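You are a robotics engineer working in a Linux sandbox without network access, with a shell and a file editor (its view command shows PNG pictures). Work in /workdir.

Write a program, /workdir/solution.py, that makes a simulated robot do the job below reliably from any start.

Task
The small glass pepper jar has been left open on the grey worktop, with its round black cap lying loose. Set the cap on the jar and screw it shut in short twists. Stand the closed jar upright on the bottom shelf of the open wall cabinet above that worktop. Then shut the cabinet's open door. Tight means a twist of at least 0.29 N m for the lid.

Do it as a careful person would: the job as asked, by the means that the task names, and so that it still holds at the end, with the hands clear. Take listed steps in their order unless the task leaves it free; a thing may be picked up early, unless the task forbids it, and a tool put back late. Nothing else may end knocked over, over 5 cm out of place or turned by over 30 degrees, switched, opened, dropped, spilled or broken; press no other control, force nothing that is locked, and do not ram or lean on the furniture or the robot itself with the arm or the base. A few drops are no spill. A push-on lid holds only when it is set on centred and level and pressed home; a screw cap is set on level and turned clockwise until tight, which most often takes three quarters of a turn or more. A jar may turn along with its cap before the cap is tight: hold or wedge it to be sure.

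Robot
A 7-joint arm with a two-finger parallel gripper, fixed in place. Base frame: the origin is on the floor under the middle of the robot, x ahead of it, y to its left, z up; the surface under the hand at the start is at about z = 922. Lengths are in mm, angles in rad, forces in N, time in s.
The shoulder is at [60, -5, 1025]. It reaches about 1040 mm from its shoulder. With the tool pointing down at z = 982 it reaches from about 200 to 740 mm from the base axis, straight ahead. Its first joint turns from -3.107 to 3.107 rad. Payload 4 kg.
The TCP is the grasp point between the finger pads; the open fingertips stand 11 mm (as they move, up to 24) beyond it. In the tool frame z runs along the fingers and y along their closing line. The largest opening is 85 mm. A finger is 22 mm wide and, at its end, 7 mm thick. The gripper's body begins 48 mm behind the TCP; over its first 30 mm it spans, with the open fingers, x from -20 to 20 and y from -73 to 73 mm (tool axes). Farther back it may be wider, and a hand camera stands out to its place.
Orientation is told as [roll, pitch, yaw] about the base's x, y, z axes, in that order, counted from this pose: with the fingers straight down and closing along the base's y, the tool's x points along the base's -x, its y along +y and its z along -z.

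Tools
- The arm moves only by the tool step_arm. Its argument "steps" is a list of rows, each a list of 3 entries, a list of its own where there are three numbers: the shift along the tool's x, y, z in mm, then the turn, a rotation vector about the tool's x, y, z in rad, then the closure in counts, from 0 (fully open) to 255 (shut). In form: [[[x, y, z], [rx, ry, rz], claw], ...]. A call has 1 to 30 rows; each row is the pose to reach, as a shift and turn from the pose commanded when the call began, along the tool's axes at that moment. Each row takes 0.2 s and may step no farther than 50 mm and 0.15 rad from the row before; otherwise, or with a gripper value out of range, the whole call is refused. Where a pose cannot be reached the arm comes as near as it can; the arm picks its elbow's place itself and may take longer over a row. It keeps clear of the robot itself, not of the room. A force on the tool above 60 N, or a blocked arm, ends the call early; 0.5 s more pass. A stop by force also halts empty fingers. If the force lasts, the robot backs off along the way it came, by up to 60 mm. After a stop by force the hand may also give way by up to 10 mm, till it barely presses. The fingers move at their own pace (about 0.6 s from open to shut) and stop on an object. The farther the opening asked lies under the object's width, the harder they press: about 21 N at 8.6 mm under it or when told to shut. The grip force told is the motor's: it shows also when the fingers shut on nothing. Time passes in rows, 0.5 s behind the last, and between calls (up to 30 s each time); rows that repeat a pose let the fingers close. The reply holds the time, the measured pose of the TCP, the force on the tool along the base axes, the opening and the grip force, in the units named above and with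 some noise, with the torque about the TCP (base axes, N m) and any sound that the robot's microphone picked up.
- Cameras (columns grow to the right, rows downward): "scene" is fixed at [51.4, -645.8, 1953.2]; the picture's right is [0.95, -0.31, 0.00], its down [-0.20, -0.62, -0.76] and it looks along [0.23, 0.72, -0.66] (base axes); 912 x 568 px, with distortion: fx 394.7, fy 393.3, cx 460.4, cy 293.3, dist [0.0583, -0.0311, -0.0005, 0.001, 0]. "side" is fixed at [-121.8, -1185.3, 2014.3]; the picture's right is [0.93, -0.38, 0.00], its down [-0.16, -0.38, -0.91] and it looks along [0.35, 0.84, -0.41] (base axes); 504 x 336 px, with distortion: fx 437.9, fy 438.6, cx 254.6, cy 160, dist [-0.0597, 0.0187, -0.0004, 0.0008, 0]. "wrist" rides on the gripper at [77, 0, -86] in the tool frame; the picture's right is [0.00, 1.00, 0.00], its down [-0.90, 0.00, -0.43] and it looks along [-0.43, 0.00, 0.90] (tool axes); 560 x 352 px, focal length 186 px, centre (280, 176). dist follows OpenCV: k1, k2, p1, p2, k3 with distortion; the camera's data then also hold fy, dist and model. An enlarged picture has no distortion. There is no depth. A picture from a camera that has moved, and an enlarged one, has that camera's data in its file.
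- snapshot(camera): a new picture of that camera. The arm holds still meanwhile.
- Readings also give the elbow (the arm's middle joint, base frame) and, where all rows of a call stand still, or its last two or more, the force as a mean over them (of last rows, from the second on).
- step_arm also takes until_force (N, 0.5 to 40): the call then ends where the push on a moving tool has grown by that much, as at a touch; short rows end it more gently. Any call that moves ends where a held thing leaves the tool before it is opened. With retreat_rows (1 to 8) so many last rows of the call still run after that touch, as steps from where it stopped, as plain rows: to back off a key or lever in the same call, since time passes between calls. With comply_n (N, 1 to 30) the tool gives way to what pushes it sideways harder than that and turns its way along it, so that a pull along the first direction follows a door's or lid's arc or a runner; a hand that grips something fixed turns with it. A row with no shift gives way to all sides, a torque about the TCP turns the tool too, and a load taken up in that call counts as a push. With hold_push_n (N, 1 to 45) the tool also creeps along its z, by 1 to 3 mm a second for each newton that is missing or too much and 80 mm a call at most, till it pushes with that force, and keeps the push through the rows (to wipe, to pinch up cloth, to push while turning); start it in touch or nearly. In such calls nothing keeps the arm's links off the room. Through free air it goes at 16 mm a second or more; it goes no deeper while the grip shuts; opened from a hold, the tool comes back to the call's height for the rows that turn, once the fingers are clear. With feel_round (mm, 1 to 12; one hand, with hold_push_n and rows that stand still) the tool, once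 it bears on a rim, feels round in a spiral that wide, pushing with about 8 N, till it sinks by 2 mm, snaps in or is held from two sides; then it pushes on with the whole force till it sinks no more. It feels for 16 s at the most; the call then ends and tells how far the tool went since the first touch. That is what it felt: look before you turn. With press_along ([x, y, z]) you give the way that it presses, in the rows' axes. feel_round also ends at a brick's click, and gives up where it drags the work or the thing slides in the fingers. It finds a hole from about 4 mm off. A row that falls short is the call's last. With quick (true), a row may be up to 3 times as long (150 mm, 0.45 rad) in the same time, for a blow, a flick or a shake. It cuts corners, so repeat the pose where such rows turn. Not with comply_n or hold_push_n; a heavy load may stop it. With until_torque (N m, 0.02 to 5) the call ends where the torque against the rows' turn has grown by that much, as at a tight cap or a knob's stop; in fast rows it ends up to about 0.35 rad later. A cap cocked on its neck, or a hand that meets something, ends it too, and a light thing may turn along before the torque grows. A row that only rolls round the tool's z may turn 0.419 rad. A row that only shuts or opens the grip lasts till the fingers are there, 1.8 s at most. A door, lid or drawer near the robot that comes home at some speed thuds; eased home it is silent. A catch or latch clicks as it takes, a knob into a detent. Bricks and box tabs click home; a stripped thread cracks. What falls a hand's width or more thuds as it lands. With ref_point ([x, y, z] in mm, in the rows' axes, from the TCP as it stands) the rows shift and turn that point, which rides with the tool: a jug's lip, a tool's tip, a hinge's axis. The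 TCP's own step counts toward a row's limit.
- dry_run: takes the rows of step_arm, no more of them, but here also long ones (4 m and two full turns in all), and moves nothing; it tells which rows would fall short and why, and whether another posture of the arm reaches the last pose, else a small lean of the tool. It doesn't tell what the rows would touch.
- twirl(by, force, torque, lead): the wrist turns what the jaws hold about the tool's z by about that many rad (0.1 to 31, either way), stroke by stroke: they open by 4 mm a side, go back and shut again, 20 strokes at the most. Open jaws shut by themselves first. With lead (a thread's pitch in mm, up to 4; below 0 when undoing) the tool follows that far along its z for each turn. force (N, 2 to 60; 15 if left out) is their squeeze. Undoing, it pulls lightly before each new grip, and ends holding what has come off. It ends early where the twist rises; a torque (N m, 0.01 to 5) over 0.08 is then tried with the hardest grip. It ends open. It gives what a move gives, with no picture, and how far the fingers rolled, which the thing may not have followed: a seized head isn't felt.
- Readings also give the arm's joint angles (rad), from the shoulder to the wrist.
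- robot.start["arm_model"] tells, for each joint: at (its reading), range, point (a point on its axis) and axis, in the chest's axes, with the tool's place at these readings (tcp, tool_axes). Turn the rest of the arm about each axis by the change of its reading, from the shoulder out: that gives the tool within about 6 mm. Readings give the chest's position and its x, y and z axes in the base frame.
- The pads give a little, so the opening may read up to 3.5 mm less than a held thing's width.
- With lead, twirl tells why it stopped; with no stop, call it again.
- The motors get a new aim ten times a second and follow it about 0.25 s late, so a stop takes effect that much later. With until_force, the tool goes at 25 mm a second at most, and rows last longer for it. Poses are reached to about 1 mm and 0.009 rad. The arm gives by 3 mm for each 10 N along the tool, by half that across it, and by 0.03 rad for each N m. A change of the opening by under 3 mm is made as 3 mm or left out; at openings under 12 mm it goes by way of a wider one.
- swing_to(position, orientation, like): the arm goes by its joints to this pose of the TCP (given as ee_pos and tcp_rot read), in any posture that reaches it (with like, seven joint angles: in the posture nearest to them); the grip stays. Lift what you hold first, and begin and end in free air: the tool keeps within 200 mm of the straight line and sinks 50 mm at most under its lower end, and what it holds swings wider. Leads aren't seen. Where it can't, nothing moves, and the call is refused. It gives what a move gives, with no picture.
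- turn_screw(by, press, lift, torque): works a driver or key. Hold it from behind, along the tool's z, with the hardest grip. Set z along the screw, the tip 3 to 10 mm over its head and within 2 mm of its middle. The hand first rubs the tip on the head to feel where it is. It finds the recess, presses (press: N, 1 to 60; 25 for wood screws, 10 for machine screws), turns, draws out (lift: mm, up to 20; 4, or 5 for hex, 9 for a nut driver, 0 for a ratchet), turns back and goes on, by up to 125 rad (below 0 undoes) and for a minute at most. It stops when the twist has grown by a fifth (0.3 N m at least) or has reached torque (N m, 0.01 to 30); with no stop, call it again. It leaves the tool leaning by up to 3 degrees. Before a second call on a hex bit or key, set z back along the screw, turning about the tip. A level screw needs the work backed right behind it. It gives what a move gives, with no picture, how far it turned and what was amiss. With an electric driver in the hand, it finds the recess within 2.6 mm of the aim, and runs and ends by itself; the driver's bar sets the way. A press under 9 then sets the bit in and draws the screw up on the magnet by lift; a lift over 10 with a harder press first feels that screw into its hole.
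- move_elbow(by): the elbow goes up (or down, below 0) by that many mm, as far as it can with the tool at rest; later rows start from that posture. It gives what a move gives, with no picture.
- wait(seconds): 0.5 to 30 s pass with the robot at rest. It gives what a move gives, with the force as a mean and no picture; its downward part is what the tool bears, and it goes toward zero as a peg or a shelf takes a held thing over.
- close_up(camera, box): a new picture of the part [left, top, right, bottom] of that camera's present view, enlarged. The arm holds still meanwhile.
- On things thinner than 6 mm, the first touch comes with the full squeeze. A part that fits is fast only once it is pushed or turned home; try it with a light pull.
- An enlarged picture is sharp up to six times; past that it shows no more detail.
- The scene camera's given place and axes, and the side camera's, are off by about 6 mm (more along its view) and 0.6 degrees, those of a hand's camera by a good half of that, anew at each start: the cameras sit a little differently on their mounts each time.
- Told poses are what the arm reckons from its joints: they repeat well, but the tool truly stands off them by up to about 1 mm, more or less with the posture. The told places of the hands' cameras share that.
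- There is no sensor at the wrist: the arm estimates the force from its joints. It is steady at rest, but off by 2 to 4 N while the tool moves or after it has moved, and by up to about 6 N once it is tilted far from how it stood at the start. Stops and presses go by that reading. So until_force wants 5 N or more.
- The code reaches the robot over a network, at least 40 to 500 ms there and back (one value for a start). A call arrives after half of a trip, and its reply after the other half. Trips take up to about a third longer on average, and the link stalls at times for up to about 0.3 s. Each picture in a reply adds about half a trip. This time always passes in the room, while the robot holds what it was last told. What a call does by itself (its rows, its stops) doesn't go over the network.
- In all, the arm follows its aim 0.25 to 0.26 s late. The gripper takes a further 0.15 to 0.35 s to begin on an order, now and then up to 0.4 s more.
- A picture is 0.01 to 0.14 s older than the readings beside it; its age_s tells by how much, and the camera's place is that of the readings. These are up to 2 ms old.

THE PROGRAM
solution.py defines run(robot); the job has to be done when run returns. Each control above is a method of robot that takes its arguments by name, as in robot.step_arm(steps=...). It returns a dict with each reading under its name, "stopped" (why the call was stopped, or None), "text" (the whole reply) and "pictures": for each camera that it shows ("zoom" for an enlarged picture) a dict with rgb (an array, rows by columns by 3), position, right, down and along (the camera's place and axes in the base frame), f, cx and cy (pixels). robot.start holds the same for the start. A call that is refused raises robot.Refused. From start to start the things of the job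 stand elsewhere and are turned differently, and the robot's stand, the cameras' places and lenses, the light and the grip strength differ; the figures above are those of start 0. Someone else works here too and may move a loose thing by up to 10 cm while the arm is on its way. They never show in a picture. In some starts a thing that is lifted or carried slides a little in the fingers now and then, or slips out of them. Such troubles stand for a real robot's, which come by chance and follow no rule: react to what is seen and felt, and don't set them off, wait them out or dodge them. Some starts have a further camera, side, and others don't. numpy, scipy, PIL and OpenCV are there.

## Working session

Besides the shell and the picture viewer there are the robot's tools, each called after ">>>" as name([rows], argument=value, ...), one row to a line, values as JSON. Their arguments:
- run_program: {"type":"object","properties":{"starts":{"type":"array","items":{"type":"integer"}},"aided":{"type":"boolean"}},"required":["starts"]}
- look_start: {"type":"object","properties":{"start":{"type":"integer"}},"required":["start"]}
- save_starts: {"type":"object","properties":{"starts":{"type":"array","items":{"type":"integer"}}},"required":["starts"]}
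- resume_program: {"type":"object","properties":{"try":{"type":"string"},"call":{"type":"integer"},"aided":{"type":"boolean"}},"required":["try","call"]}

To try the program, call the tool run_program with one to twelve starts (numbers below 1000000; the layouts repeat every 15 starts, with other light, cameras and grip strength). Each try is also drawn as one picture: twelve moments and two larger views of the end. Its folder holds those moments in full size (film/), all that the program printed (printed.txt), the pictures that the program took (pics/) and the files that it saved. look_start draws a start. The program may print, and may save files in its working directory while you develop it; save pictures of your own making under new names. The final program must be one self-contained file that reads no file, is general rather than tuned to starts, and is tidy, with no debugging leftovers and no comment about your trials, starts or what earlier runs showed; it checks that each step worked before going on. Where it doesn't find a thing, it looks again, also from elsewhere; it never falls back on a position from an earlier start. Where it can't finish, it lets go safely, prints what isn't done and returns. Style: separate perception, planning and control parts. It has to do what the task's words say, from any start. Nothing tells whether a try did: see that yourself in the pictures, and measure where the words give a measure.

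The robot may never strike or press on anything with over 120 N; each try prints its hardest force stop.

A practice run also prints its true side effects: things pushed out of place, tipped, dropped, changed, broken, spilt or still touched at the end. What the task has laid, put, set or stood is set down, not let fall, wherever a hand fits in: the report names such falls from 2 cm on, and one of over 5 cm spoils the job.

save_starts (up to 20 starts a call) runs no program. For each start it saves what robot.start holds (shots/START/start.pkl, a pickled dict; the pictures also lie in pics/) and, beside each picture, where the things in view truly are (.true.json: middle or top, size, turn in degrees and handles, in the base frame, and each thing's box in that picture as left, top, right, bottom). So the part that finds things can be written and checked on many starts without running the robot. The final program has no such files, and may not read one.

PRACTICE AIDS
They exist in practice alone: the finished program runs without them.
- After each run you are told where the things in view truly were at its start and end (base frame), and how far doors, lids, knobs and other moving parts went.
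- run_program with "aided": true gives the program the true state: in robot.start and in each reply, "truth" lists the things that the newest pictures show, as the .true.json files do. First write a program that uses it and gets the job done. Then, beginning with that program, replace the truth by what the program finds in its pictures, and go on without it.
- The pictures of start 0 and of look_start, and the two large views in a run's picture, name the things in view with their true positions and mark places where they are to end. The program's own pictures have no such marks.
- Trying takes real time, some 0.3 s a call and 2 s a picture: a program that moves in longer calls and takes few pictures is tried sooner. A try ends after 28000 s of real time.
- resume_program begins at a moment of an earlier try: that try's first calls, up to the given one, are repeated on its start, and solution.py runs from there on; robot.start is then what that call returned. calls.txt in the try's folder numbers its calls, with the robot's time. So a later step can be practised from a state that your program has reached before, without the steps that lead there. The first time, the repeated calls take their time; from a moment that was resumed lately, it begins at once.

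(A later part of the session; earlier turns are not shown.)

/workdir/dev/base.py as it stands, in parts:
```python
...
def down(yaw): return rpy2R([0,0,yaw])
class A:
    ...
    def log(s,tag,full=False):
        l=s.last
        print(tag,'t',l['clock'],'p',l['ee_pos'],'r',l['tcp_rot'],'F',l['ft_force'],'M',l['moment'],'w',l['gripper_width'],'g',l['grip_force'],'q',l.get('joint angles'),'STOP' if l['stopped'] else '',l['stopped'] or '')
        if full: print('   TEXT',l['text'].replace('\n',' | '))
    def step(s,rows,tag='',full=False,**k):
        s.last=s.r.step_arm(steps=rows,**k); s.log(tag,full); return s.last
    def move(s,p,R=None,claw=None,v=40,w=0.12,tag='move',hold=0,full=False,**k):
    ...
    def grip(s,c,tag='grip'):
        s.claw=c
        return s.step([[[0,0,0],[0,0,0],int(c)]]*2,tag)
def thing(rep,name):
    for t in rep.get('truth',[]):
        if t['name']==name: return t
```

```bash
cd /workdir; ls runs/002_start0 runs/002_start0/pics | tr '\n' ' '; cut -c1-330 runs/002_start0/printed.txt | grep -v "^   TEXT" | head -44; grep -m3 TEXT runs/002_start0/printed.txt; cat runs/002_start0/calls.txt | head -20 | cut -c1-200
```

```text
runs/002_start0: calls.txt film film.png pics printed.txt solution.py  runs/002_start0/pics: 000_scene.json 000_scene.png 000_side.json 000_side.png 000_wrist.json 000_wrist.png 002_wrist.json 002_wrist.png 003_zoom.json 003_zoom.png 007_wrist.json 007_wrist.png 009_wrist.json 009_wrist.png 012_wrist.json 012_wrist.png 014_zoom.json 014_zoom.png 016_wrist.json 016_wrist.png 017_zoom.json 017_zoom.png 019_wrist.json 019_wrist.png 022_wrist.json 022_wrist.png 024_wrist.json 024_wrist.png 026_wrist.json 026_wrist.png 033_wrist.json 033_wrist.png 035_wrist.json 035_wrist.png 037_wrist.json 037_wrist.png 040_wrist.json 040_wrist.png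 041_zoom.json 041_zoom.png [{'name': 'spice jar', 'centre': [615.0, -54.0, 972.0], 'size': [43.0, 43.0, 100.0], 'yaw': -155.0, 'tilt': 0, 'foot_top_z': [922.0, 1022.0]}, {'name': 'near wall cabinet left door', 'centre': [448.0, 237.0, 1748.0], 'handles': [[208.0, 278.0, 1488.0]], 'moves': 'turns', 'axis': [0.0, 0.0, -1.0], 'pivot': [725.0, 246.0, 1368.0],
move t 1.8 p [550.5, -100.3, 1079.6] r [0.001, 0.002, 0.0] F [-3.3, 0.9, 0.2] M [-0.01, -0.36, 0.16] w 85.1 g 0.1 q [-0.127, 0.459, 0.134, 1.154, -0.059, 1.534, -2.89]  
['stopped', 'text', 'clock', 'ee_pos', 'tcp_rot', 'ft_force', 'moment', 'gripper_width', 'grip_force', 'joint angles', 'elbow', "joints allow a turn about the tool's z of", 'chest position', 'chest axes', 'truth', 'pictures'] []
taken dict_keys(['stopped', 'text', 'taken', 'truth', 'pictures'])
[{'name': 'spice jar', 'centre': [615.0, -54.0, 972.0], 'size': [43.0, 43.0, 100.0], 'yaw': -155.0, 'tilt': 0, 'foot_top_z': [922.0, 1022.0]}, {'name': 'near wall cabinet left door', 'centre': [448.0, 237.0, 1748.0], 'handles': [[208.0, 278.0, 1488.0]], 'moves': 'turns', 'axis': [0.0, 0.0, -1.0], 'pivot': [725.0, 246.0, 1368.0],
2.20 times; it has an f, cx and cy of its own {'position': array([ 474. , -100.6, 1165.6]), 'right': array([-1.e-03,  1.e+00,  4.e-04]), 'down': array([9.033e-01, 7.000e-04, 4.290e-01]), 'along': array([ 4.290e-01,  9.000e-04, -9.033e-01]), 'f': 408.1, 'cx': 280.0, 'cy': 101.2, 'age_s': 0.028, 'rgb': (352, 560, 3)}
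move t 4.8 p [549.8, -100.2, 1000.1] r [-0.002, 0.0, 1.199] F [-2.1, -1.2, 0.8] M [0.27, -0.22, 0.27] w 62.3 g 0.0 q [-0.286, 0.494, -0.134, 1.36, 0.066, 1.292, -1.792]  
move t 7.7 p [549.8, -99.5, 944.4] r [-0.004, 0.0, 1.199] F [-0.5, 0.2, 2.2] M [0.18, -0.02, 0.07] w 62.1 g 0.1 q [-0.278, 0.539, -0.12, 1.471, 0.07, 1.131, -1.798]  
grip t 9.7 p [549.4, -99.4, 944.7] r [0.0, 0.0, 1.199] F [0.1, -0.3, 1.9] M [0.2, 0.25, -0.02] w 38.9 g 21.1 q [-0.278, 0.541, -0.12, 1.468, 0.068, 1.138, -1.798]  
move t 11.4 p [550.0, -100.2, 1069.9] r [0.0, 0.0, 1.199] F [-0.2, 0.5, 1.0] M [0.05, -0.05, 0.11] w 38.9 g 20.6 q [-0.281, 0.466, -0.131, 1.178, 0.059, 1.501, -1.784]  
move t 12.6 p [616.0, -53.3, 1059.7] r [0.002, 0.002, 1.199] F [-0.6, -1.2, 2.8] M [0.24, 0.08, 0.08] w 38.9 g 20.2 q [-0.15, 0.627, -0.119, 0.939, 0.07, 1.581, -1.887]  
move t 15.9 p [614.6, -54.1, 1032.9] r [0.0, 0.0, 1.199] F [-0.3, -0.2, 3.8] M [-0.03, 0.2, 0.0] w 38.9 g 19.2 q [-0.154, 0.623, -0.113, 1.031, 0.066, 1.491, -1.887] STOP stopped in row 12: the force on the tool changed by as much as was asked; the commanded pose now lies on the row's line, as far along as the tool got
[{'name': 'spice jar', 'centre': [615.0, -54.0, 972.0], 'size': [43.0, 43.0, 100.0], 'yaw': -155.0, 'tilt': 0, 'foot_top_z': [922.0, 1022.0]}, {'name': 'near wall cabinet left door', 'centre': [448.0, 237.0, 1748.0], 'handles': [[208.0, 278.0, 1488.0]], 'moves': 'turns', 'axis': [0.0, 0.0, -1.0], 'pivot': [725.0, 246.0, 1368.0],
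tw t 17.5 p [615.0, -55.4, 1032.6] r [-0.002, 0.0, 0.756] F [-2.0, -0.4, 9.9] M [0.19, 0.14, 0.19] w 38.9 g 19.5 q [-0.103, 0.618, -0.003, 1.033, 0.003, 1.487, -2.286]  
[{'name': 'spice jar', 'centre': [615.0, -56.0, 972.0], 'size': [43.0, 43.0, 100.0], 'yaw': -164.0, 'tilt': 0, 'foot_top_z': [922.0, 1022.0]}, {'name': 'lid', 'centre': [615.0, -56.0, 1019.0], 'size': [39.0, 39.0, 18.0], 'yaw': -33.0, 'tilt': 0, 'foot_top_z': [1010.0, 1028.0]}]
tw t 18.9 p [614.9, -55.2, 1032.4] r [-0.005, -0.001, 0.302] F [-2.0, -1.8, 7.6] M [0.2, 0.34, 0.02] w 38.9 g 19.8 q [-0.045, 0.614, 0.108, 1.042, -0.059, 1.485, -2.7]  
[{'name': 'spice jar', 'centre': [615.0, -56.0, 972.0], 'size': [43.0, 43.0, 100.0], 'yaw': -164.0, 'tilt': 0, 'foot_top_z': [922.0, 1022.0]}, {'name': 'lid', 'centre': [615.0, -55.0, 1019.0], 'size': [39.0, 39.0, 18.0], 'yaw': -59.0, 'tilt': 0, 'foot_top_z': [1010.0, 1028.0]}]
tw t 21.1 p [614.5, -55.6, 1032.1] r [0.0, -0.009, -0.147] F [-1.6, 1.3, 10.8] M [-0.29, 0.02, 0.06] w 38.9 g 19.8 q [0.037, 0.614, 0.279, 1.056, -0.161, 1.484, -3.081]  
[{'name': 'spice jar', 'centre': [615.0, -56.0, 972.0], 'size': [43.0, 43.0, 100.0], 'yaw': -170.0, 'tilt': 0, 'foot_top_z': [922.0, 1022.0]}, {'name': 'lid', 'centre': [614.0, -56.0, 1019.0], 'size': [39.0, 39.0, 18.0], 'yaw': -84.0, 'tilt': 0, 'foot_top_z': [1010.0, 1028.0]}]
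tw t 23.3 p [615.0, -54.5, 1041.1] r [0.001, 0.004, -0.597] F [-0.3, 0.4, -0.6] M [0.07, -0.01, -0.01] w 38.4 g 20.5 q [0.426, 0.911, 1.475, 1.037, -0.949, 1.824, -3.081]  
[{'name': 'spice jar', 'centre': [617.0, -56.0, 992.0], 'size': [43.0, 43.0, 100.0], 'yaw': 177.0, 'tilt': 3, 'foot_top_z': [941.0, 1044.0]}, {'name': 'lid', 'centre': [615.0, -55.0, 1039.0], 'size': [39.0, 39.0, 18.0], 'yaw': -111.0, 'tilt': 3, 'foot_top_z': [1029.0, 1049.0]}]
grip t 24.9 p [614.9, -53.5, 1041.7] r [0.002, 0.0, -0.597] F [-0.5, -0.9, 0.4] M [0.3, -0.05, -0.13] w 61.6 g 0.0 q [0.431, 0.932, 1.527, 1.038, -0.988, 1.848, -3.065]  
move t 28.5 p [614.8, -54.1, 1041.8] r [0.003, 0.002, 1.203] F [-2.1, -1.2, 1.0] M [0.28, -0.19, 0.01] w 61.6 g 0.0 q [0.382, 0.801, 1.197, 1.028, -0.74, 1.709, -1.386]  
grip t 30.3 p [614.5, -53.7, 1041.6] r [0.004, 0.002, 1.201] F [-1.4, -1.4, 0.8] M [0.29, -0.1, 0.03] w 0.0 g 15.6 q [0.384, 0.801, 1.199, 1.03, -0.74, 1.709, -1.386]  
tw t 31.5 p [614.9, -54.4, 1030.2] r [0.0, 0.0, 0.747] F [-1.0, -1.2, 1.8] M [0.13, -0.02, 0.06] w 0.0 g 15.5 q [0.408, 0.834, 1.269, 1.066, -0.794, 1.703, -1.801]  
[{'name': 'spice jar', 'centre': [682.0, -47.0, 944.0], 'size': [43.0, 43.0, 100.0], 'yaw': 99.0, 'tilt': 90, 'foot_top_z': [919.0, 968.0]}, {'name': 'lid', 'centre': [728.0, -40.0, 944.0], 'size': [39.0, 39.0, 18.0], 'yaw': -81.0, 'tilt': 90, 'foot_top_z': [917.0, 970.0]}]
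tw t 32.9 p [615.3, -54.1, 1022.2] r [0.0, 0.0, 0.302] F [-2.4, 0.8, 0.6] M [-0.06, -0.29, 0.17] w 0.0 g 15.5 q [0.428, 0.867, 1.335, 1.089, -0.848, 1.712, -2.211]  
[{'name': 'spice jar', 'centre': [682.0, -47.0, 944.0], 'size': [43.0, 43.0, 100.0], 'yaw': 99.0, 'tilt': 90, 'foot_top_z': [919.0, 968.0]}, {'name': 'lid', 'centre': [728.0, -40.0, 944.0], 'size': [39.0, 39.0, 18.0], 'yaw': -81.0, 'tilt': 90, 'foot_top_z': [917.0, 970.0]}]
tw t 34.3 p [614.9, -54.2, 1012.3] r [-0.003, 0.0, -0.15] F [-1.1, 0.1, 1.8] M [-0.05, -0.04, 0.13] w 0.0 g 15.8 q [0.447, 0.906, 1.398, 1.117, -0.899, 1.719, -2.628]  
[{'name': 'spice jar', 'centre': [682.0, -47.0, 944.0], 'size': [43.0, 43.0, 100.0], 'yaw': 99.0, 'tilt': 90, 'foot_top_z': [919.0, 968.0]}, {'name': 'lid', 'centre': [728.0, -40.0, 944.0], 'size': [39.0, 39.0, 18.0], 'yaw': -81.0, 'tilt': 90, 'foot_top_z': [917.0, 970.0]}]
tw t 35.7 p [615.2, -54.3, 1004.2] r [-0.003, -0.002, -0.599] F [1.1, -0.7, 1.7] M [0.15, 0.25, 0.03] w 0.0 g 15.4 q [0.459, 0.942, 1.456, 1.134, -0.948, 1.733, -3.047]  
[{'name': 'spice jar', 'centre': [682.0, -47.0, 944.0], 'size': [43.0, 43.0, 100.0], 'yaw': 99.0, 'tilt': 90, 'foot_top_z': [919.0, 968.0]}, {'name': 'lid', 'centre': [728.0, -40.0, 944.0], 'size': [39.0, 39.0, 18.0], 'yaw': -81.0, 'tilt': 90, 'foot_top_z': [917.0, 970.0]}]
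grip t 38.0 p [615.3, -54.5, 1004.6] r [-0.002, -0.002, -0.597] F [0.9, -0.7, 1.6] M [0.15, 0.21, 0.06] w 85.1 g 0.0 q [0.457, 0.941, 1.456, 1.134, -0.948, 1.733, -3.046]  
move t 39.0 p [614.4, -54.2, 1065.5] r [-0.003, -0.004, -0.597] F [-1.9, -1.3, -0.1] M [0.26, -0.19, 0.03] w 85.1 g 0.1 q [0.414, 0.96, 1.653, 0.969, -1.079, 1.957, -3.058]  
   TEXT clock: 1.8 | ee_pos: [550.5, -100.3, 1079.6] | tcp_rot: [0.001, 0.002, 0.0] | ft_force: [-3.3, 0.9, 0.2] | moment: [-0.01, -0.36, 0.16] | gripper_width: 85.1 | grip_force: 0.1 | joint angles: [-0.127, 0.459, 0.134, 1.154, -0.059, 1.534, -2.89] | elbow: [245.0, -28.8, 1402.2] | joints allow a turn about the tool's z of: [0.175, -6.283] | chest position: [-0.3, 0.1, 1024.8] | chest axes: [[1.0, 0.0, 0.0], [0.0, 1.0, 0.0], [0.0, 0.0, 1.0]]
   TEXT clock: 15.9 | ee_pos: [614.6, -54.1, 1032.9] | tcp_rot: [0.0, 0.0, 1.199] | ft_force: [-0.3, -0.2, 3.8] | moment: [-0.03, 0.2, 0.0] | gripper_width: 38.9 | grip_force: 19.2 | joint angles: [-0.154, 0.623, -0.113, 1.031, 0.066, 1.491, -1.887] | elbow: [301.2, -43.0, 1367.0] | joints allow a turn about the tool's z of: [1.396, -5.411] | chest position: [-0.3, 0.1, 1024.8] | chest axes: [[1.0, 0.0, 0.0], [0.0, 1.0, 0.0], [0.0, 0.0, 1.0]] | stopped in row 12: the force on the tool changed by as much as was asked; the commanded pose now lies on the row's line, as far along as the tool got
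   TEXT clock: 17.5 | ee_pos: [615.0, -55.4, 1032.6] | tcp_rot: [-0.002, 0.0, 0.756] | ft_force: [-2.0, -0.4, 9.9] | moment: [0.19, 0.14, 0.19] | gripper_width: 38.9 | grip_force: 19.5 | joint angles: [-0.103, 0.618, -0.003, 1.033, 0.003, 1.487, -2.286] | elbow: [302.0, -30.1, 1368.1] | joints allow a turn about the tool's z of: [0.873, -5.934] | chest position: [-0.5, 0.1, 1024.8] | chest axes: [[1.0, 0.0, 0.0002], [0.0, 1.0, 0.0], [-0.0002, 0.0, 1.0]]
1 1.8 s step_arm
2 1.8 s snapshot
3 2.0 s close_up
4 4.8 s step_arm
5 7.7 s step_arm
6 7.8 s snapshot
7 9.7 s step_arm
8 9.8 s snapshot
9 11.4 s step_arm
10 12.6 s step_arm
11 12.7 s snapshot
12 12.8 s close_up
13 15.9 s step_arm
14 16.0 s snapshot
15 16.2 s close_up
16 17.5 s step_arm
17 17.6 s snapshot
18 18.9 s step_arm
19 18.9 s snapshot
20 21.1 s step_arm
```

View /workdir/runs/002_start0/film.png

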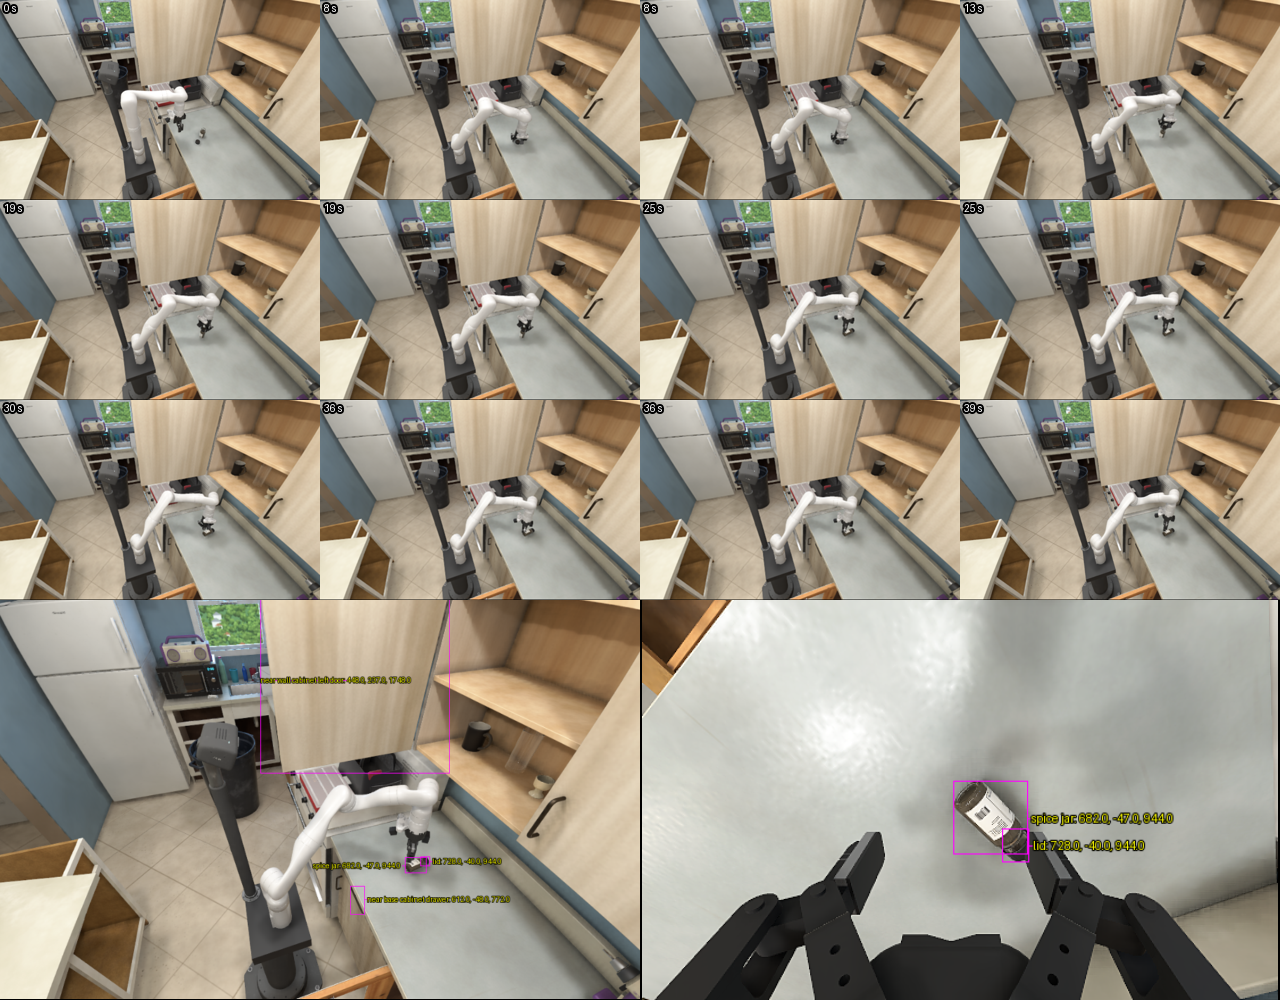

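```bash
cd /workdir && cat > dev/mont.py <<'EOF'
import sys,cv2,numpy as np
def mont(files,out,cols=3,size=(560,352)):
    ims=[]
    for f in files:
        im=cv2.imread(f) if isinstance(f,str) else f
        h,w=im.shape[:2]; s=min(size[0]/w,size[1]/h)
        im=cv2.resize(im,(int(w*s),int(h*s)),interpolation=cv2.INTER_AREA)
        c=np.zeros((size[1],size[0],3),np.uint8); c[:im.shape[0],:im.shape[1]]=im
        if isinstance(f,str): cv2.putText(c,f.split('/')[-1][:-4],(4,16),0,0.55,(0,0,255),1)
        ims.append(c)
    while len(ims)%cols: ims.append(np.zeros_like(ims[0]))
    cv2.imwrite(out,np.vstack([np.hstack(ims[i:i+cols]) for i in range(0,len(ims),cols)]))
if __name__=='__main__':
    mont(sys.argv[2:],'/workdir/work/m.png',int(sys.argv[1]))
EOF
P=runs/002_start0/pics; python3 dev/mont.py 3 $P/003_zoom.png $P/007_wrist.png $P/009_wrist.png $P/012_wrist.png $P/014_zoom.png $P/017_zoom.png
```

```text
(no output)
```

View /workdir/work/m.png

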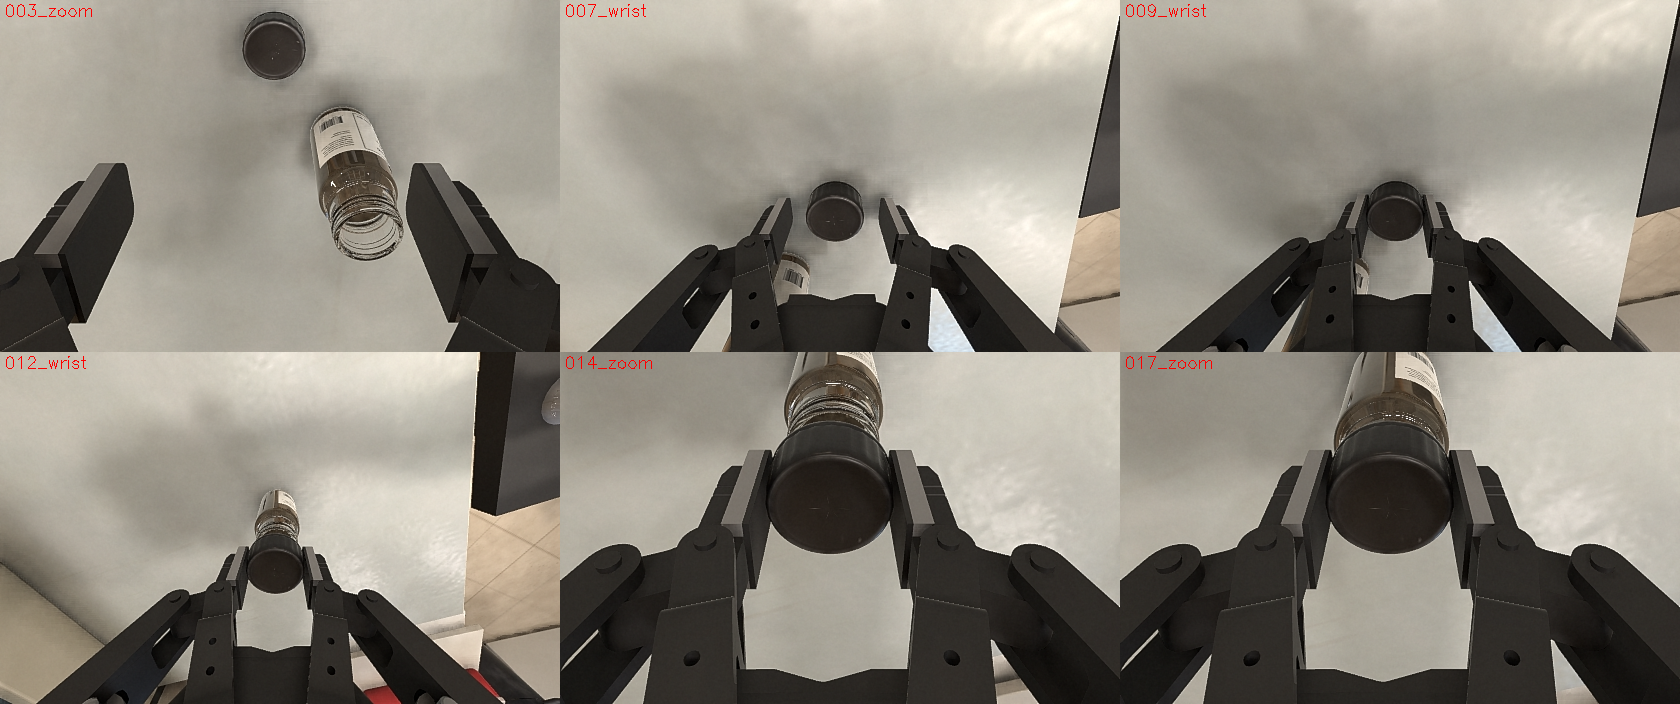

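```bash
cd /workdir && cat > dev/e2.py <<'EOF'
def tr(robot,a=None):
    r=robot.snapshot(camera='scene')
    j=thing(r,'spice jar'); l=thing(r,'lid')
    if j and l: print('     TRUTH jar',j['centre'],j['yaw'],j['tilt'],'lid',l['centre'],l['yaw'],l['tilt'],'rel',(l['yaw']-j['yaw'])%360)
    else: print('     TRUTH',j,l)
def run(robot):
    a=A(robot); a.claw=255
    tr(robot)
    a.grip(90); a.move(a.p,down(2.6)); a.move([615,-54,1029],down(3.6))
    for push in (8,8,8,8,8,15,25,35,45):
        a.grip(255)
        a.step([[[0,0,0],[0,0,0],255]]*5,'push',hold_push_n=push)
        for i in range(2):
            a.step([[[0,0,0],[0,0,0.1*k],255] for k in range(1,6)],'tw%d'%push,hold_push_n=push)
        a.last=robot.wait(seconds=0.6); a.log('wait')
        tr(robot)
        a.grip(90)
        a.last=robot.wait(seconds=0.6); a.log('wait')
        a.move([615,-54,1029],down(3.6))
    a.grip(0)
    a.move(a.p+[0,0,60])
    tr(robot)
EOF
cat dev/base.py dev/e2.py > solution.py
```

```text
(no output)
```

>>> resume_program(try="runs/002_start0", call=13, aided=true)

```text
start 0: the program ran to its end; ended at 146 s after 88 calls; force stops 0; side effects: none; picture: runs/003_start0/film.png
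truly, at the start (base frame, mm): spice jar middle [615.0, -54.0, 972.0], turned -155.0 degrees; near wall cabinet left door middle [448.0, 237.0, 1748.0], turned to 90.0 degrees (shut 0.0, open 100.0); lid middle [550.0, -100.0, 931.0], turned 0.0 degrees; near base cabinet drawer middle [612.0, -48.0, 772.0], slid to 0.0 (shut 0.0, open 360.0)
truly, at the end (base frame, mm): spice jar middle [618.0, -55.0, 972.0], turned -46.0 degrees; near wall cabinet left door middle [448.0, 237.0, 1748.0], turned to 90.0 degrees (shut 0.0, open 100.0); lid middle [618.0, -55.0, 1017.0], turned -146.0 degrees; near base cabinet drawer middle [612.0, -48.0, 772.0], slid to 0.0 (shut 0.0, open 360.0)
truly, parts that move: near wall cabinet left door turns from 0 (shut) to 100 (open) degrees: 90 at the start, 90 to 90 on the way, 90 at the end; near base cabinet drawer slides from 0 (shut) to 360 (open) mm: 0 at the start, 0 to 0 on the way, 0 at the end
0, -48.0, 973.0] 3.0 3 lid [623.0, -47.0, 1017.0] -97.0 3 rel 260.0
grip t 125.8 p [612.1, -51.7, 987.2] r [0.003, -0.024, 2.599] F [-0.4, -0.2, 1.3] M [0.11, 0.06, 0.14] w 55.7 g 0.0 q [-0.147, 0.653, -0.094, 1.124, 0.051, 1.391, -0.48]  
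wait t 127.0 p [612.1, -51.8, 987.3] r [0.003, -0.024, 2.599] F [-0.4, -0.3, 1.3] M [0.09, 0.07, 0.14] w 55.7 g 0.0 q [-0.147, 0.653, -0.094, 1.124, 0.051, 1.391, -0.48]  
move t 129.4 p [614.1, -54.0, 1029.4] r [0.005, -0.002, -2.679] F [-0.1, -0.1, 0.3] M [0.16, 0.15, 0.15] w 55.7 g 0.0 q [-0.244, 0.641, -0.309, 1.037, 0.188, 1.489, 0.44]  
grip t 131.3 p [614.2, -54.2, 1029.8] r [0.005, -0.002, -2.681] F [0.4, 0.1, 0.4] M [0.16, 0.24, 0.14] w 38.9 g 21.3 q [-0.244, 0.639, -0.309, 1.037, 0.188, 1.489, 0.44]  
push t 132.9 p [616.2, -54.2, 1022.0] r [0.012, 0.019, -2.68] F [-3.1, -1.3, 30.3] M [0.31, 0.2, 0.0] w 38.4 g 20.5 q [-0.251, 0.632, -0.309, 1.077, 0.185, 1.436, 0.44]  
tw45 t 135.0 p [617.6, -54.5, 1013.6] r [0.004, 0.03, 3.1] F [-0.7, -1.2, 41.3] M [0.15, 0.44, 0.13] w 41.2 g 20.8 q [-0.192, 0.621, -0.187, 1.105, 0.113, 1.395, -0.017]  
tw45 t 136.6 p [618.9, -53.9, 1012.6] r [-0.023, 0.026, 2.608] F [-3.6, 0.5, 43.5] M [0.62, -0.07, 0.12] w 41.6 g 20.7 q [-0.14, 0.614, -0.07, 1.11, 0.031, 1.386, -0.456]  
wait t 137.8 p [618.7, -54.3, 1012.1] r [-0.026, 0.025, 2.604] F [-4.0, 0.5, 41.4] M [0.53, -0.14, 0.08] w 41.6 g 20.6 q [-0.141, 0.614, -0.07, 1.112, 0.028, 1.384, -0.457]  
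     TRUTH jar [617.0, -53.0, 972.0] -46.0 1 lid [617.0, -52.0, 1017.0] -146.0 1 rel 260.0
grip t 140.0 p [619.8, -54.6, 1011.4] r [-0.025, 0.024, 2.604] F [-2.0, 0.1, 1.7] M [0.08, -0.03, 0.04] w 55.2 g 0.1 q [-0.14, 0.614, -0.068, 1.112, 0.028, 1.382, -0.457]  
wait t 141.2 p [619.8, -54.6, 1011.4] r [-0.025, 0.024, 2.604] F [-2.1, 0.1, 1.7] M [0.08, -0.06, 0.05] w 55.2 g 0.0 q [-0.14, 0.614, -0.068, 1.114, 0.028, 1.382, -0.457]  
move t 143.6 p [610.4, -53.7, 998.2] r [-0.007, -0.035, -2.689] F [-1.8, 0.4, -0.8] M [0.05, -0.18, 0.0] w 55.2 g 0.0 q [-0.227, 0.665, -0.276, 1.087, 0.18, 1.443, 0.431]  
grip t 144.9 p [610.8, -52.9, 998.1] r [-0.007, -0.035, -2.691] F [-1.8, -0.6, -1.5] M [0.19, -0.24, -0.01] w 85.1 g 0.0 q [-0.225, 0.667, -0.274, 1.086, 0.18, 1.445, 0.429]  
move t 146.0 p [610.9, -53.2, 1058.4] r [-0.007, -0.033, -2.689] F [-0.9, -1.2, 1.3] M [0.27, 0.04, 0.07] w 85.1 g 0.0 q [-0.209, 0.651, -0.271, 0.918, 0.171, 1.623, 0.447]  
     TRUTH jar [618.0, -55.0, 972.0] -46.0 0 lid [618.0, -55.0, 1017.0] -146.0 0 rel 260.0
```

```bash
cd /workdir; sed 's/ q \[.*\]//' runs/003_start0/printed.txt | cut -c1-170
```

```text
     TRUTH jar [615.0, -54.0, 972.0] -155.0 0 lid [615.0, -54.0, 1019.0] -7.0 0 rel 148.0
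grip t 17.5 p [614.8, -54.0, 1032.9] r [0.0, 0.0, 1.2] F [-0.2, 0.0, 3.3] M [-0.03, 0.15, 0.0] w 54.7 g 0.1  
move t 20.5 p [615.1, -54.2, 1032.4] r [0.002, 0.002, 2.601] F [-1.1, -1.1, 2.4] M [0.32, 0.0, 0.02] w 54.7 g 0.0  
move t 22.9 p [614.5, -54.0, 1029.1] r [-0.002, 0.004, -2.681] F [-1.0, 1.4, 1.9] M [-0.08, 0.04, 0.03] w 54.7 g 0.1  
grip t 24.9 p [614.6, -54.1, 1029.2] r [-0.004, 0.004, -2.681] F [-0.9, 0.5, 1.7] M [0.03, 0.03, 0.0] w 38.9 g 20.7  
push t 26.5 p [614.6, -54.2, 1029.2] r [-0.004, 0.004, -2.681] F [-1.7, -0.3, 7.6] M [0.17, 0.1, 0.03] w 38.9 g 20.9  
tw8 t 28.1 p [615.0, -54.0, 1028.9] r [-0.003, 0.005, 3.107] F [-1.8, -2.3, 8.4] M [0.57, -0.17, 0.07] w 38.9 g 21.0  
tw8 t 29.7 p [615.0, -54.5, 1028.8] r [-0.005, 0.004, 2.606] F [-1.5, -0.3, 7.0] M [0.1, 0.03, 0.04] w 38.9 g 20.8  
wait t 30.9 p [615.0, -54.5, 1028.8] r [-0.005, 0.004, 2.606] F [-1.6, -0.4, 6.7] M [0.12, 0.0, 0.01] w 38.9 g 21.0  
     TRUTH jar [615.0, -55.0, 972.0] -179.0 0 lid [615.0, -55.0, 1019.0] -64.0 0 rel 115.0
grip t 32.9 p [614.9, -54.5, 1028.8] r [-0.005, 0.004, 2.604] F [-0.6, 0.0, 0.4] M [0.14, -0.03, 0.0] w 54.7 g 0.2  
wait t 34.1 p [614.9, -54.5, 1028.8] r [-0.005, 0.004, 2.604] F [-0.6, 0.1, 0.3] M [0.1, -0.02, 0.0] w 54.7 g 0.1  
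move t 36.6 p [614.7, -54.0, 1024.7] r [-0.003, -0.005, -2.684] F [-1.8, -0.9, 0.8] M [0.22, -0.21, 0.01] w 54.7 g 0.0  
grip t 38.0 p [614.8, -53.7, 1024.3] r [-0.003, -0.005, -2.684] F [-1.8, -0.6, 1.5] M [0.18, -0.24, -0.04] w 38.9 g 21.0  
push t 39.5 p [614.9, -53.8, 1024.3] r [-0.003, -0.004, -2.684] F [-2.7, -0.9, 8.9] M [0.26, -0.14, -0.03] w 38.9 g 21.0  
tw8 t 41.2 p [614.7, -53.6, 1023.9] r [-0.003, -0.002, 3.101] F [-2.3, -2.6, 7.0] M [0.52, 0.08, 0.05] w 38.9 g 20.6  
tw8 t 42.8 p [615.0, -53.5, 1023.6] r [-0.003, -0.003, 2.6] F [-2.7, -2.3, 6.5] M [0.4, 0.1, 0.07] w 38.9 g 20.5  
wait t 44.0 p [615.1, -53.4, 1023.6] r [-0.002, -0.001, 2.599] F [-2.3, -2.2, 7.2] M [0.37, 0.14, 0.06] w 38.9 g 20.8  
     TRUTH jar [615.0, -54.0, 972.0] 177.0 1 lid [615.0, -53.0, 1019.0] -121.0 1 rel 62.0
grip t 46.0 p [615.2, -53.3, 1023.7] r [0.0, -0.004, 2.599] F [-1.3, -1.8, 0.2] M [0.34, -0.1, 0.11] w 54.7 g 0.2  
wait t 47.3 p [615.2, -53.3, 1023.7] r [0.0, -0.004, 2.599] F [-1.3, -1.9, 0.3] M [0.35, -0.11, 0.1] w 54.7 g 0.0  
move t 49.7 p [614.4, -53.9, 1023.6] r [0.003, -0.001, -2.684] F [-2.4, 0.3, -0.1] M [0.25, -0.28, 0.13] w 54.7 g 0.1  
grip t 51.3 p [614.5, -53.9, 1023.7] r [0.004, -0.002, -2.683] F [-2.3, 0.1, -0.4] M [0.26, -0.27, 0.16] w 38.9 g 20.7  
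push t 52.9 p [614.5, -53.9, 1023.7] r [0.004, 0.0, -2.683] F [-3.1, -0.2, 8.5] M [0.28, -0.1, 0.17] w 38.9 g 20.7  
tw8 t 54.5 p [614.6, -55.1, 1023.5] r [0.003, 0.0, 3.103] F [-0.9, 0.1, 8.5] M [-0.03, 0.22, 0.18] w 38.9 g 20.8  
tw8 t 56.1 p [614.4, -55.0, 1023.3] r [0.004, 0.003, 2.601] F [-2.1, -0.1, 7.8] M [0.04, 0.15, 0.07] w 38.9 g 20.6  
wait t 57.3 p [614.4, -55.1, 1023.2] r [0.004, 0.002, 2.597] F [-2.2, -0.1, 8.5] M [0.01, 0.16, 0.11] w 38.9 g 20.8  
     TRUTH jar [614.0, -55.0, 972.0] 168.0 0 lid [614.0, -55.0, 1018.0] -179.0 0 rel 13.0
grip t 59.3 p [614.4, -55.2, 1023.2] r [0.002, 0.002, 2.599] F [-1.0, 1.1, 2.1] M [-0.04, 0.02, 0.1] w 54.7 g 0.0  
wait t 60.5 p [614.4, -55.3, 1023.3] r [0.002, 0.002, 2.599] F [-1.0, 1.2, 2.1] M [-0.04, 0.0, 0.1] w 54.7 g 0.0  
move t 62.8 p [615.2, -53.3, 1024.7] r [-0.004, -0.001, -2.678] F [-0.9, -1.3, -0.1] M [0.26, -0.07, -0.07] w 54.7 g 0.1  
grip t 64.7 p [615.4, -53.3, 1024.9] r [-0.004, -0.001, -2.679] F [-1.5, -1.2, 0.0] M [0.28, -0.14, -0.04] w 38.4 g 20.6  
push t 66.3 p [615.4, -53.4, 1024.9] r [-0.004, 0.0, -2.679] F [-2.2, -1.7, 8.8] M [0.37, 0.06, -0.01] w 38.4 g 20.7  
tw8 t 67.9 p [615.5, -53.8, 1024.6] r [-0.002, 0.002, 3.103] F [-1.9, -0.7, 8.8] M [0.02, 0.34, 0.2] w 38.4 g 20.7  
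tw8 t 69.5 p [615.3, -52.9, 1024.4] r [0.002, 0.002, 2.602] F [-3.3, -0.6, 10.1] M [0.17, -0.18, 0.06] w 38.4 g 20.5  
wait t 70.8 p [615.2, -52.9, 1024.4] r [0.0, 0.002, 2.602] F [-3.1, -0.6, 10.0] M [0.21, -0.21, 0.04] w 38.4 g 20.8  
     TRUTH jar [614.0, -53.0, 972.0] 157.0 1 lid [614.0, -52.0, 1018.0] 124.0 1 rel 327.0
grip t 73.2 p [615.3, -52.9, 1024.4] r [0.002, 0.0, 2.602] F [-2.2, 0.5, 2.9] M [0.05, -0.32, 0.02] w 55.7 g 0.0  
wait t 74.3 p [615.3, -52.9, 1024.4] r [0.002, 0.0, 2.602] F [-2.2, 0.4, 3.0] M [0.05, -0.34, 0.03] w 55.7 g 0.1  
move t 76.7 p [614.9, -54.4, 1023.9] r [-0.004, 0.002, -2.684] F [-0.7, -1.0, 0.0] M [0.19, 0.16, 0.04] w 55.7 g 0.1  
grip t 78.1 p [615.0, -54.2, 1024.0] r [-0.004, 0.002, -2.684] F [-0.8, -0.7, 0.5] M [0.11, 0.08, 0.09] w 38.9 g 20.4  
push t 79.7 p [614.9, -53.9, 1023.7] r [0.001, 0.003, -2.686] F [-2.3, -0.2, 8.4] M [0.03, 0.18, 0.06] w 38.9 g 20.2  
tw8 t 81.3 p [615.9, -53.8, 1023.8] r [0.005, 0.007, 3.103] F [-2.0, -0.4, 8.1] M [-0.06, -0.43, 0.15] w 38.9 g 20.7  
tw8 t 82.9 p [615.6, -55.1, 1023.4] r [0.0, 0.003, 2.603] F [-0.7, 0.2, 8.1] M [-0.06, -0.14, 0.02] w 38.9 g 20.5  
wait t 84.1 p [615.6, -55.1, 1023.4] r [0.0, 0.003, 2.603] F [-0.6, 0.2, 8.0] M [-0.05, -0.11, 0.02] w 38.9 g 21.1  
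     TRUTH jar [615.0, -54.0, 972.0] 145.0 1 lid [615.0, -55.0, 1017.0] 67.0 1 rel 282.0
grip t 86.0 p [615.6, -55.3, 1023.4] r [0.0, 0.003, 2.603] F [-1.0, 1.4, 0.9] M [-0.03, -0.12, -0.01] w 54.7 g 0.0  
wait t 87.2 p [615.6, -55.2, 1023.4] r [0.0, 0.003, 2.603] F [-1.0, 1.5, 0.8] M [-0.03, -0.12, 0.0] w 54.7 g 0.1  
move t 89.6 p [613.9, -52.9, 1024.1] r [-0.005, -0.002, -2.689] F [-0.4, -0.6, 0.9] M [0.22, -0.03, 0.2] w 54.7 g 0.1  
grip t 91.7 p [614.2, -53.2, 1025.0] r [-0.005, -0.002, -2.688] F [-0.6, 0.3, 3.4] M [0.17, -0.1, 0.11] w 38.9 g 20.6  
push t 93.3 p [614.4, -53.1, 1025.0] r [-0.003, 0.0, -2.688] F [-2.5, -0.9, 15.3] M [0.2, 0.09, 0.16] w 38.9 g 20.5  
tw15 t 94.9 p [614.8, -51.4, 1024.7] r [-0.007, 0.005, 3.1] F [-3.1, 0.1, 13.7] M [0.18, -0.27, 0.13] w 38.9 g 20.5  
tw15 t 96.5 p [615.5, -52.7, 1024.5] r [-0.009, 0.007, 2.6] F [-1.2, -0.6, 14.0] M [0.23, -0.25, 0.19] w 38.9 g 21.1  
wait t 97.7 p [615.5, -52.7, 1024.5] r [-0.009, 0.007, 2.599] F [-1.2, -0.6, 13.9] M [0.21, -0.22, 0.16] w 38.9 g 21.2  
     TRUTH jar [617.0, -53.0, 972.0] 109.0 0 lid [616.0, -53.0, 1017.0] 10.0 0 rel 261.0
grip t 99.7 p [615.8, -52.8, 1024.6] r [-0.007, 0.005, 2.601] F [-1.5, -0.7, 1.8] M [0.21, -0.18, 0.04] w 54.7 g 0.1  
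wait t 100.8 p [615.8, -52.8, 1024.6] r [-0.007, 0.005, 2.599] F [-1.5, -0.6, 1.9] M [0.22, -0.19, 0.02] w 54.7 g 0.0  
move t 103.2 p [613.5, -54.2, 1019.9] r [-0.005, -0.01, -2.681] F [-2.8, -1.1, 1.1] M [0.2, -0.28, 0.05] w 54.7 g 0.1  
grip t 104.8 p [613.5, -54.2, 1019.8] r [-0.005, -0.01, -2.683] F [-2.2, -0.9, 1.2] M [0.11, -0.2, 0.1] w 38.9 g 21.1  
push t 106.4 p [613.5, -54.3, 1019.5] r [0.002, 0.002, -2.683] F [-6.4, -1.9, 23.9] M [0.25, -0.07, 0.11] w 38.9 g 21.3  
tw25 t 108.0 p [615.4, -53.2, 1018.6] r [0.002, 0.012, 3.105] F [-1.4, -1.4, 23.1] M [0.45, -0.06, 0.13] w 38.9 g 20.3  
tw25 t 109.6 p [616.5, -55.7, 1018.6] r [-0.002, 0.014, 2.601] F [3.4, -2.7, 25.5] M [-0.01, 0.22, 0.28] w 38.9 g 21.3  
wait t 110.8 p [616.5, -55.7, 1018.6] r [-0.002, 0.014, 2.599] F [3.3, -2.6, 25.5] M [-0.04, 0.25, 0.23] w 38.9 g 21.3  
     TRUTH jar [620.0, -58.0, 972.0] 53.0 0 lid [620.0, -58.0, 1017.0] -47.0 0 rel 260.0
grip t 112.8 p [616.3, -55.9, 1018.6] r [0.0, 0.014, 2.597] F [0.1, -0.1, 0.5] M [0.06, 0.26, 0.09] w 55.2 g 0.0  
wait t 114.0 p [616.3, -55.9, 1018.6] r [0.0, 0.014, 2.597] F [0.0, -0.2, 0.6] M [0.08, 0.24, 0.1] w 55.2 g 0.0  
move t 116.3 p [612.6, -52.9, 1011.5] r [-0.016, -0.016, -2.681] F [0.4, -0.4, 2.6] M [0.15, 0.06, 0.11] w 55.2 g 0.6  
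grip t 118.2 p [612.5, -52.3, 1012.5] r [-0.019, -0.017, -2.683] F [-1.4, -1.2, 4.6] M [0.25, -0.01, 0.21] w 43.2 g 20.8  
push t 119.8 p [613.3, -52.0, 1012.2] r [-0.016, 0.003, -2.683] F [-4.6, -1.2, 34.1] M [0.35, 0.11, 0.07] w 42.8 g 20.7  
tw35 t 121.4 p [613.2, -47.4, 1012.1] r [-0.024, 0.004, 3.114] F [-5.6, 4.8, 35.8] M [0.76, -0.07, 0.17] w 42.8 g 20.1  
tw35 t 123.0 p [615.3, -44.7, 1011.9] r [-0.033, 0.0, 2.616] F [-4.7, 6.3, 34.1] M [0.8, -0.56, 0.32] w 42.8 g 20.6  
wait t 124.2 p [615.4, -44.9, 1011.9] r [-0.033, 0.0, 2.614] F [-4.6, 6.2, 33.8] M [0.81, -0.59, 0.29] w 42.8 g 20.6  
     TRUTH jar [620.0, -48.0, 973.0] 3.0 3 lid [623.0, -47.0, 1017.0] -97.0 3 rel 260.0
grip t 125.8 p [612.1, -51.7, 987.2] r [0.003, -0.024, 2.599] F [-0.4, -0.2, 1.3] M [0.11, 0.06, 0.14] w 55.7 g 0.0  
wait t 127.0 p [612.1, -51.8, 987.3] r [0.003, -0.024, 2.599] F [-0.4, -0.3, 1.3] M [0.09, 0.07, 0.14] w 55.7 g 0.0  
move t 129.4 p [614.1, -54.0, 1029.4] r [0.005, -0.002, -2.679] F [-0.1, -0.1, 0.3] M [0.16, 0.15, 0.15] w 55.7 g 0.0  
grip t 131.3 p [614.2, -54.2, 1029.8] r [0.005, -0.002, -2.681] F [0.4, 0.1, 0.4] M [0.16, 0.24, 0.14] w 38.9 g 21.3  
push t 132.9 p [616.2, -54.2, 1022.0] r [0.012, 0.019, -2.68] F [-3.1, -1.3, 30.3] M [0.31, 0.2, 0.0] w 38.4 g 20.5  
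tw45 t 135.0 p [617.6, -54.5, 1013.6] r [0.004, 0.03, 3.1] F [-0.7, -1.2, 41.3] M [0.15, 0.44, 0.13] w 41.2 g 20.8  
tw45 t 136.6 p [618.9, -53.9, 1012.6] r [-0.023, 0.026, 2.608] F [-3.6, 0.5, 43.5] M [0.62, -0.07, 0.12] w 41.6 g 20.7  
wait t 137.8 p [618.7, -54.3, 1012.1] r [-0.026, 0.025, 2.604] F [-4.0, 0.5, 41.4] M [0.53, -0.14, 0.08] w 41.6 g 20.6  
     TRUTH jar [617.0, -53.0, 972.0] -46.0 1 lid [617.0, -52.0, 1017.0] -146.0 1 rel 260.0
grip t 140.0 p [619.8, -54.6, 1011.4] r [-0.025, 0.024, 2.604] F [-2.0, 0.1, 1.7] M [0.08, -0.03, 0.04] w 55.2 g 0.1  
wait t 141.2 p [619.8, -54.6, 1011.4] r [-0.025, 0.024, 2.604] F [-2.1, 0.1, 1.7] M [0.08, -0.06, 0.05] w 55.2 g 0.0  
move t 143.6 p [610.4, -53.7, 998.2] r [-0.007, -0.035, -2.689] F [-1.8, 0.4, -0.8] M [0.05, -0.18, 0.0] w 55.2 g 0.0  
grip t 144.9 p [610.8, -52.9, 998.1] r [-0.007, -0.035, -2.691] F [-1.8, -0.6, -1.5] M [0.19, -0.24, -0.01] w 85.1 g 0.0  
move t 146.0 p [610.9, -53.2, 1058.4] r [-0.007, -0.033, -2.689] F [-0.9, -1.2, 1.3] M [0.27, 0.04, 0.07] w 85.1 g 0.0  
     TRUTH jar [618.0, -55.0, 972.0] -46.0 0 lid [618.0, -55.0, 1017.0] -146.0 0 rel 260.0
```

```bash
cd /workdir && cat > dev/e3.py <<'EOF'
def tr(robot,a=None,cam='scene'):
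    r=robot.snapshot(camera=cam)
    j=thing(r,'spice jar'); l=thing(r,'lid')
    if j and l: print('     TRUTH jar',j['centre'],j['yaw'],j['tilt'],'lid',l['centre'],l['yaw'],l['tilt'],'rel',(l['yaw']-j['yaw'])%360)
    else: print('     TRUTH',j,l)
    return j,l
def run(robot):
    a=A(robot); a.claw=185
    j,l=tr(robot)
    for push in (20,32,45):
        c=np.array(l['centre'])
        a.move([c[0],c[1],1062],down(3.4),claw=185); a.move([c[0],c[1],1058],down(3.4))
        a.move([c[0],c[1],1040],v=3,until_force=6)
        robot.close_up(camera='wrist',box=[200,150,360,310])
        a.step([[[0,0,0],[0,0,0],185]]*8,'push',hold_push_n=push)
        for i in range(5):
            a.step([[[0,0,0],[0,0,0.03*k],185] for k in range(1,4)],'tw%d'%push,hold_push_n=push)
            if i in (1,4): j,l=tr(robot)
        a.last=robot.wait(seconds=0.6); a.log('wait')
        a.step([[[0,0,-push*0.8*k/5],[0,0,0],185] for k in range(1,6)],'up')
        a.last=robot.wait(seconds=0.6); a.log('wait')
        a.step([[[0,0,-10],[0,0,0],185]],'up')
        j,l=tr(robot)
EOF
cat dev/base.py dev/e3.py > solution.py
```

```text
(no output)
```

>>> resume_program(try="runs/003_start0", call=88, aided=true)

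```text
start 0: the program ran to its end; ended at 180 s after 52 calls; force stops 0; side effects: spice jar is still touched; spice jar/cap is still touched; picture: runs/004_start0/film.png
truly, at the start (base frame, mm): spice jar middle [615.0, -54.0, 972.0], turned -155.0 degrees; near wall cabinet left door middle [448.0, 237.0, 1748.0], turned to 90.0 degrees (shut 0.0, open 100.0); lid middle [550.0, -100.0, 931.0], turned 0.0 degrees; near base cabinet drawer middle [612.0, -48.0, 772.0], slid to 0.0 (shut 0.0, open 360.0)
truly, at the end (base frame, mm): spice jar middle [621.0, -58.0, 986.0], turned 5.0 degrees; near wall cabinet left door middle [448.0, 237.0, 1748.0], turned to 90.0 degrees (shut 0.0, open 100.0); lid middle [622.0, -58.0, 1031.0], turned -95.0 degrees; near base cabinet drawer middle [612.0, -48.0, 772.0], slid to 0.0 (shut 0.0, open 360.0)
truly, parts that move: near wall cabinet left door turns from 0 (shut) to 100 (open) degrees: 90 at the start, 90 to 90 on the way, 90 at the end; near base cabinet drawer slides from 0 (shut) to 360 (open) mm: 0 at the start, 0 to 0 on the way, 0 at the end
8, -57.4, 1062.9] r [0.004, -0.001, -2.879] F [-1.6, -1.4, -0.3] M [0.22, -0.23, 0.07] w 41.6 g 21.1 q [-0.197, 0.642, -0.215, 0.909, 0.131, 1.599, 0.29]  
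move t 165.1 p [620.2, -56.6, 1057.7] r [-0.005, 0.005, -2.89] F [-0.6, -0.6, 0.1] M [0.33, -0.04, -0.05] w 41.6 g 21.3 q [-0.202, 0.642, -0.216, 0.929, 0.122, 1.58, 0.281]  
move t 166.9 p [620.3, -57.3, 1039.5] r [-0.005, 0.005, -2.89] F [-1.9, -1.9, 0.4] M [0.45, -0.12, 0.15] w 41.6 g 20.7 q [-0.206, 0.644, -0.215, 0.983, 0.122, 1.524, 0.279]  
push t 169.2 p [620.1, -56.7, 992.9] r [-0.005, 0.007, -2.89] F [-2.7, -1.8, 2.7] M [0.46, -0.47, 0.15] w 41.6 g 20.7 q [-0.213, 0.658, -0.213, 1.108, 0.126, 1.382, 0.272]  
tw45 t 170.4 p [620.5, -55.8, 992.5] r [-0.002, 0.023, -2.974] F [-9.0, -0.3, 26.3] M [0.56, -0.39, 0.19] w 41.6 g 20.8 q [-0.204, 0.646, -0.194, 1.131, 0.112, 1.354, 0.194]  
tw45 t 171.6 p [622.1, -55.0, 991.7] r [0.002, 0.039, -3.063] F [-8.4, 3.4, 41.7] M [-0.09, -0.22, 0.21] w 42.1 g 20.4 q [-0.192, 0.637, -0.171, 1.147, 0.101, 1.33, 0.112]  
     TRUTH jar [624.0, -55.0, 972.0] 20.0 0 lid [624.0, -55.0, 1017.0] -80.0 0 rel 260.0
tw45 t 173.0 p [623.5, -54.5, 991.3] r [0.002, 0.044, 3.133] F [-6.1, 2.6, 43.2] M [0.16, -0.16, 0.32] w 42.3 g 20.4 q [-0.176, 0.634, -0.148, 1.154, 0.091, 1.318, 0.03]  
tw45 t 174.2 p [624.7, -53.9, 991.2] r [0.0, 0.045, 3.046] F [-2.4, 3.1, 43.6] M [0.1, -0.15, 0.29] w 42.3 g 20.3 q [-0.162, 0.634, -0.126, 1.15, 0.079, 1.318, -0.051]  
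tw45 t 175.3 p [625.6, -53.9, 990.5] r [-0.01, 0.046, 2.957] F [-1.1, 3.2, 41.7] M [0.07, -0.25, 0.25] w 42.8 g 20.2 q [-0.155, 0.634, -0.105, 1.15, 0.059, 1.316, -0.127]  
     TRUTH jar [627.0, -54.0, 972.0] 6.0 0 lid [627.0, -54.0, 1017.0] -94.0 0 rel 260.0
wait t 176.7 p [625.6, -53.9, 990.4] r [-0.01, 0.045, 2.953] F [-2.0, 3.3, 42.6] M [-0.01, -0.32, 0.19] w 42.8 g 20.2 q [-0.155, 0.634, -0.105, 1.15, 0.058, 1.316, -0.129]  
up t 178.3 p [619.5, -57.0, 994.1] r [-0.005, 0.0, 2.946] F [-1.1, -0.1, -1.0] M [0.32, -0.1, 0.1] w 42.8 g 20.0 q [-0.157, 0.651, -0.099, 1.105, 0.056, 1.389, -0.129]  
wait t 179.5 p [619.8, -56.9, 994.7] r [-0.005, 0.0, 2.946] F [-1.0, -0.2, -1.1] M [0.32, -0.08, 0.1] w 42.8 g 20.7 q [-0.157, 0.649, -0.099, 1.105, 0.056, 1.389, -0.129]  
up t 180.3 p [619.4, -57.0, 1005.2] r [-0.005, 0.0, 2.946] F [-2.1, 1.3, -1.3] M [-0.17, -0.17, -0.09] w 42.8 g 20.7 q [-0.155, 0.644, -0.099, 1.08, 0.056, 1.419, -0.127]  
     TRUTH jar [621.0, -58.0, 986.0] 5.0 1 lid [622.0, -58.0, 1031.0] -95.0 1 rel 260.0
```

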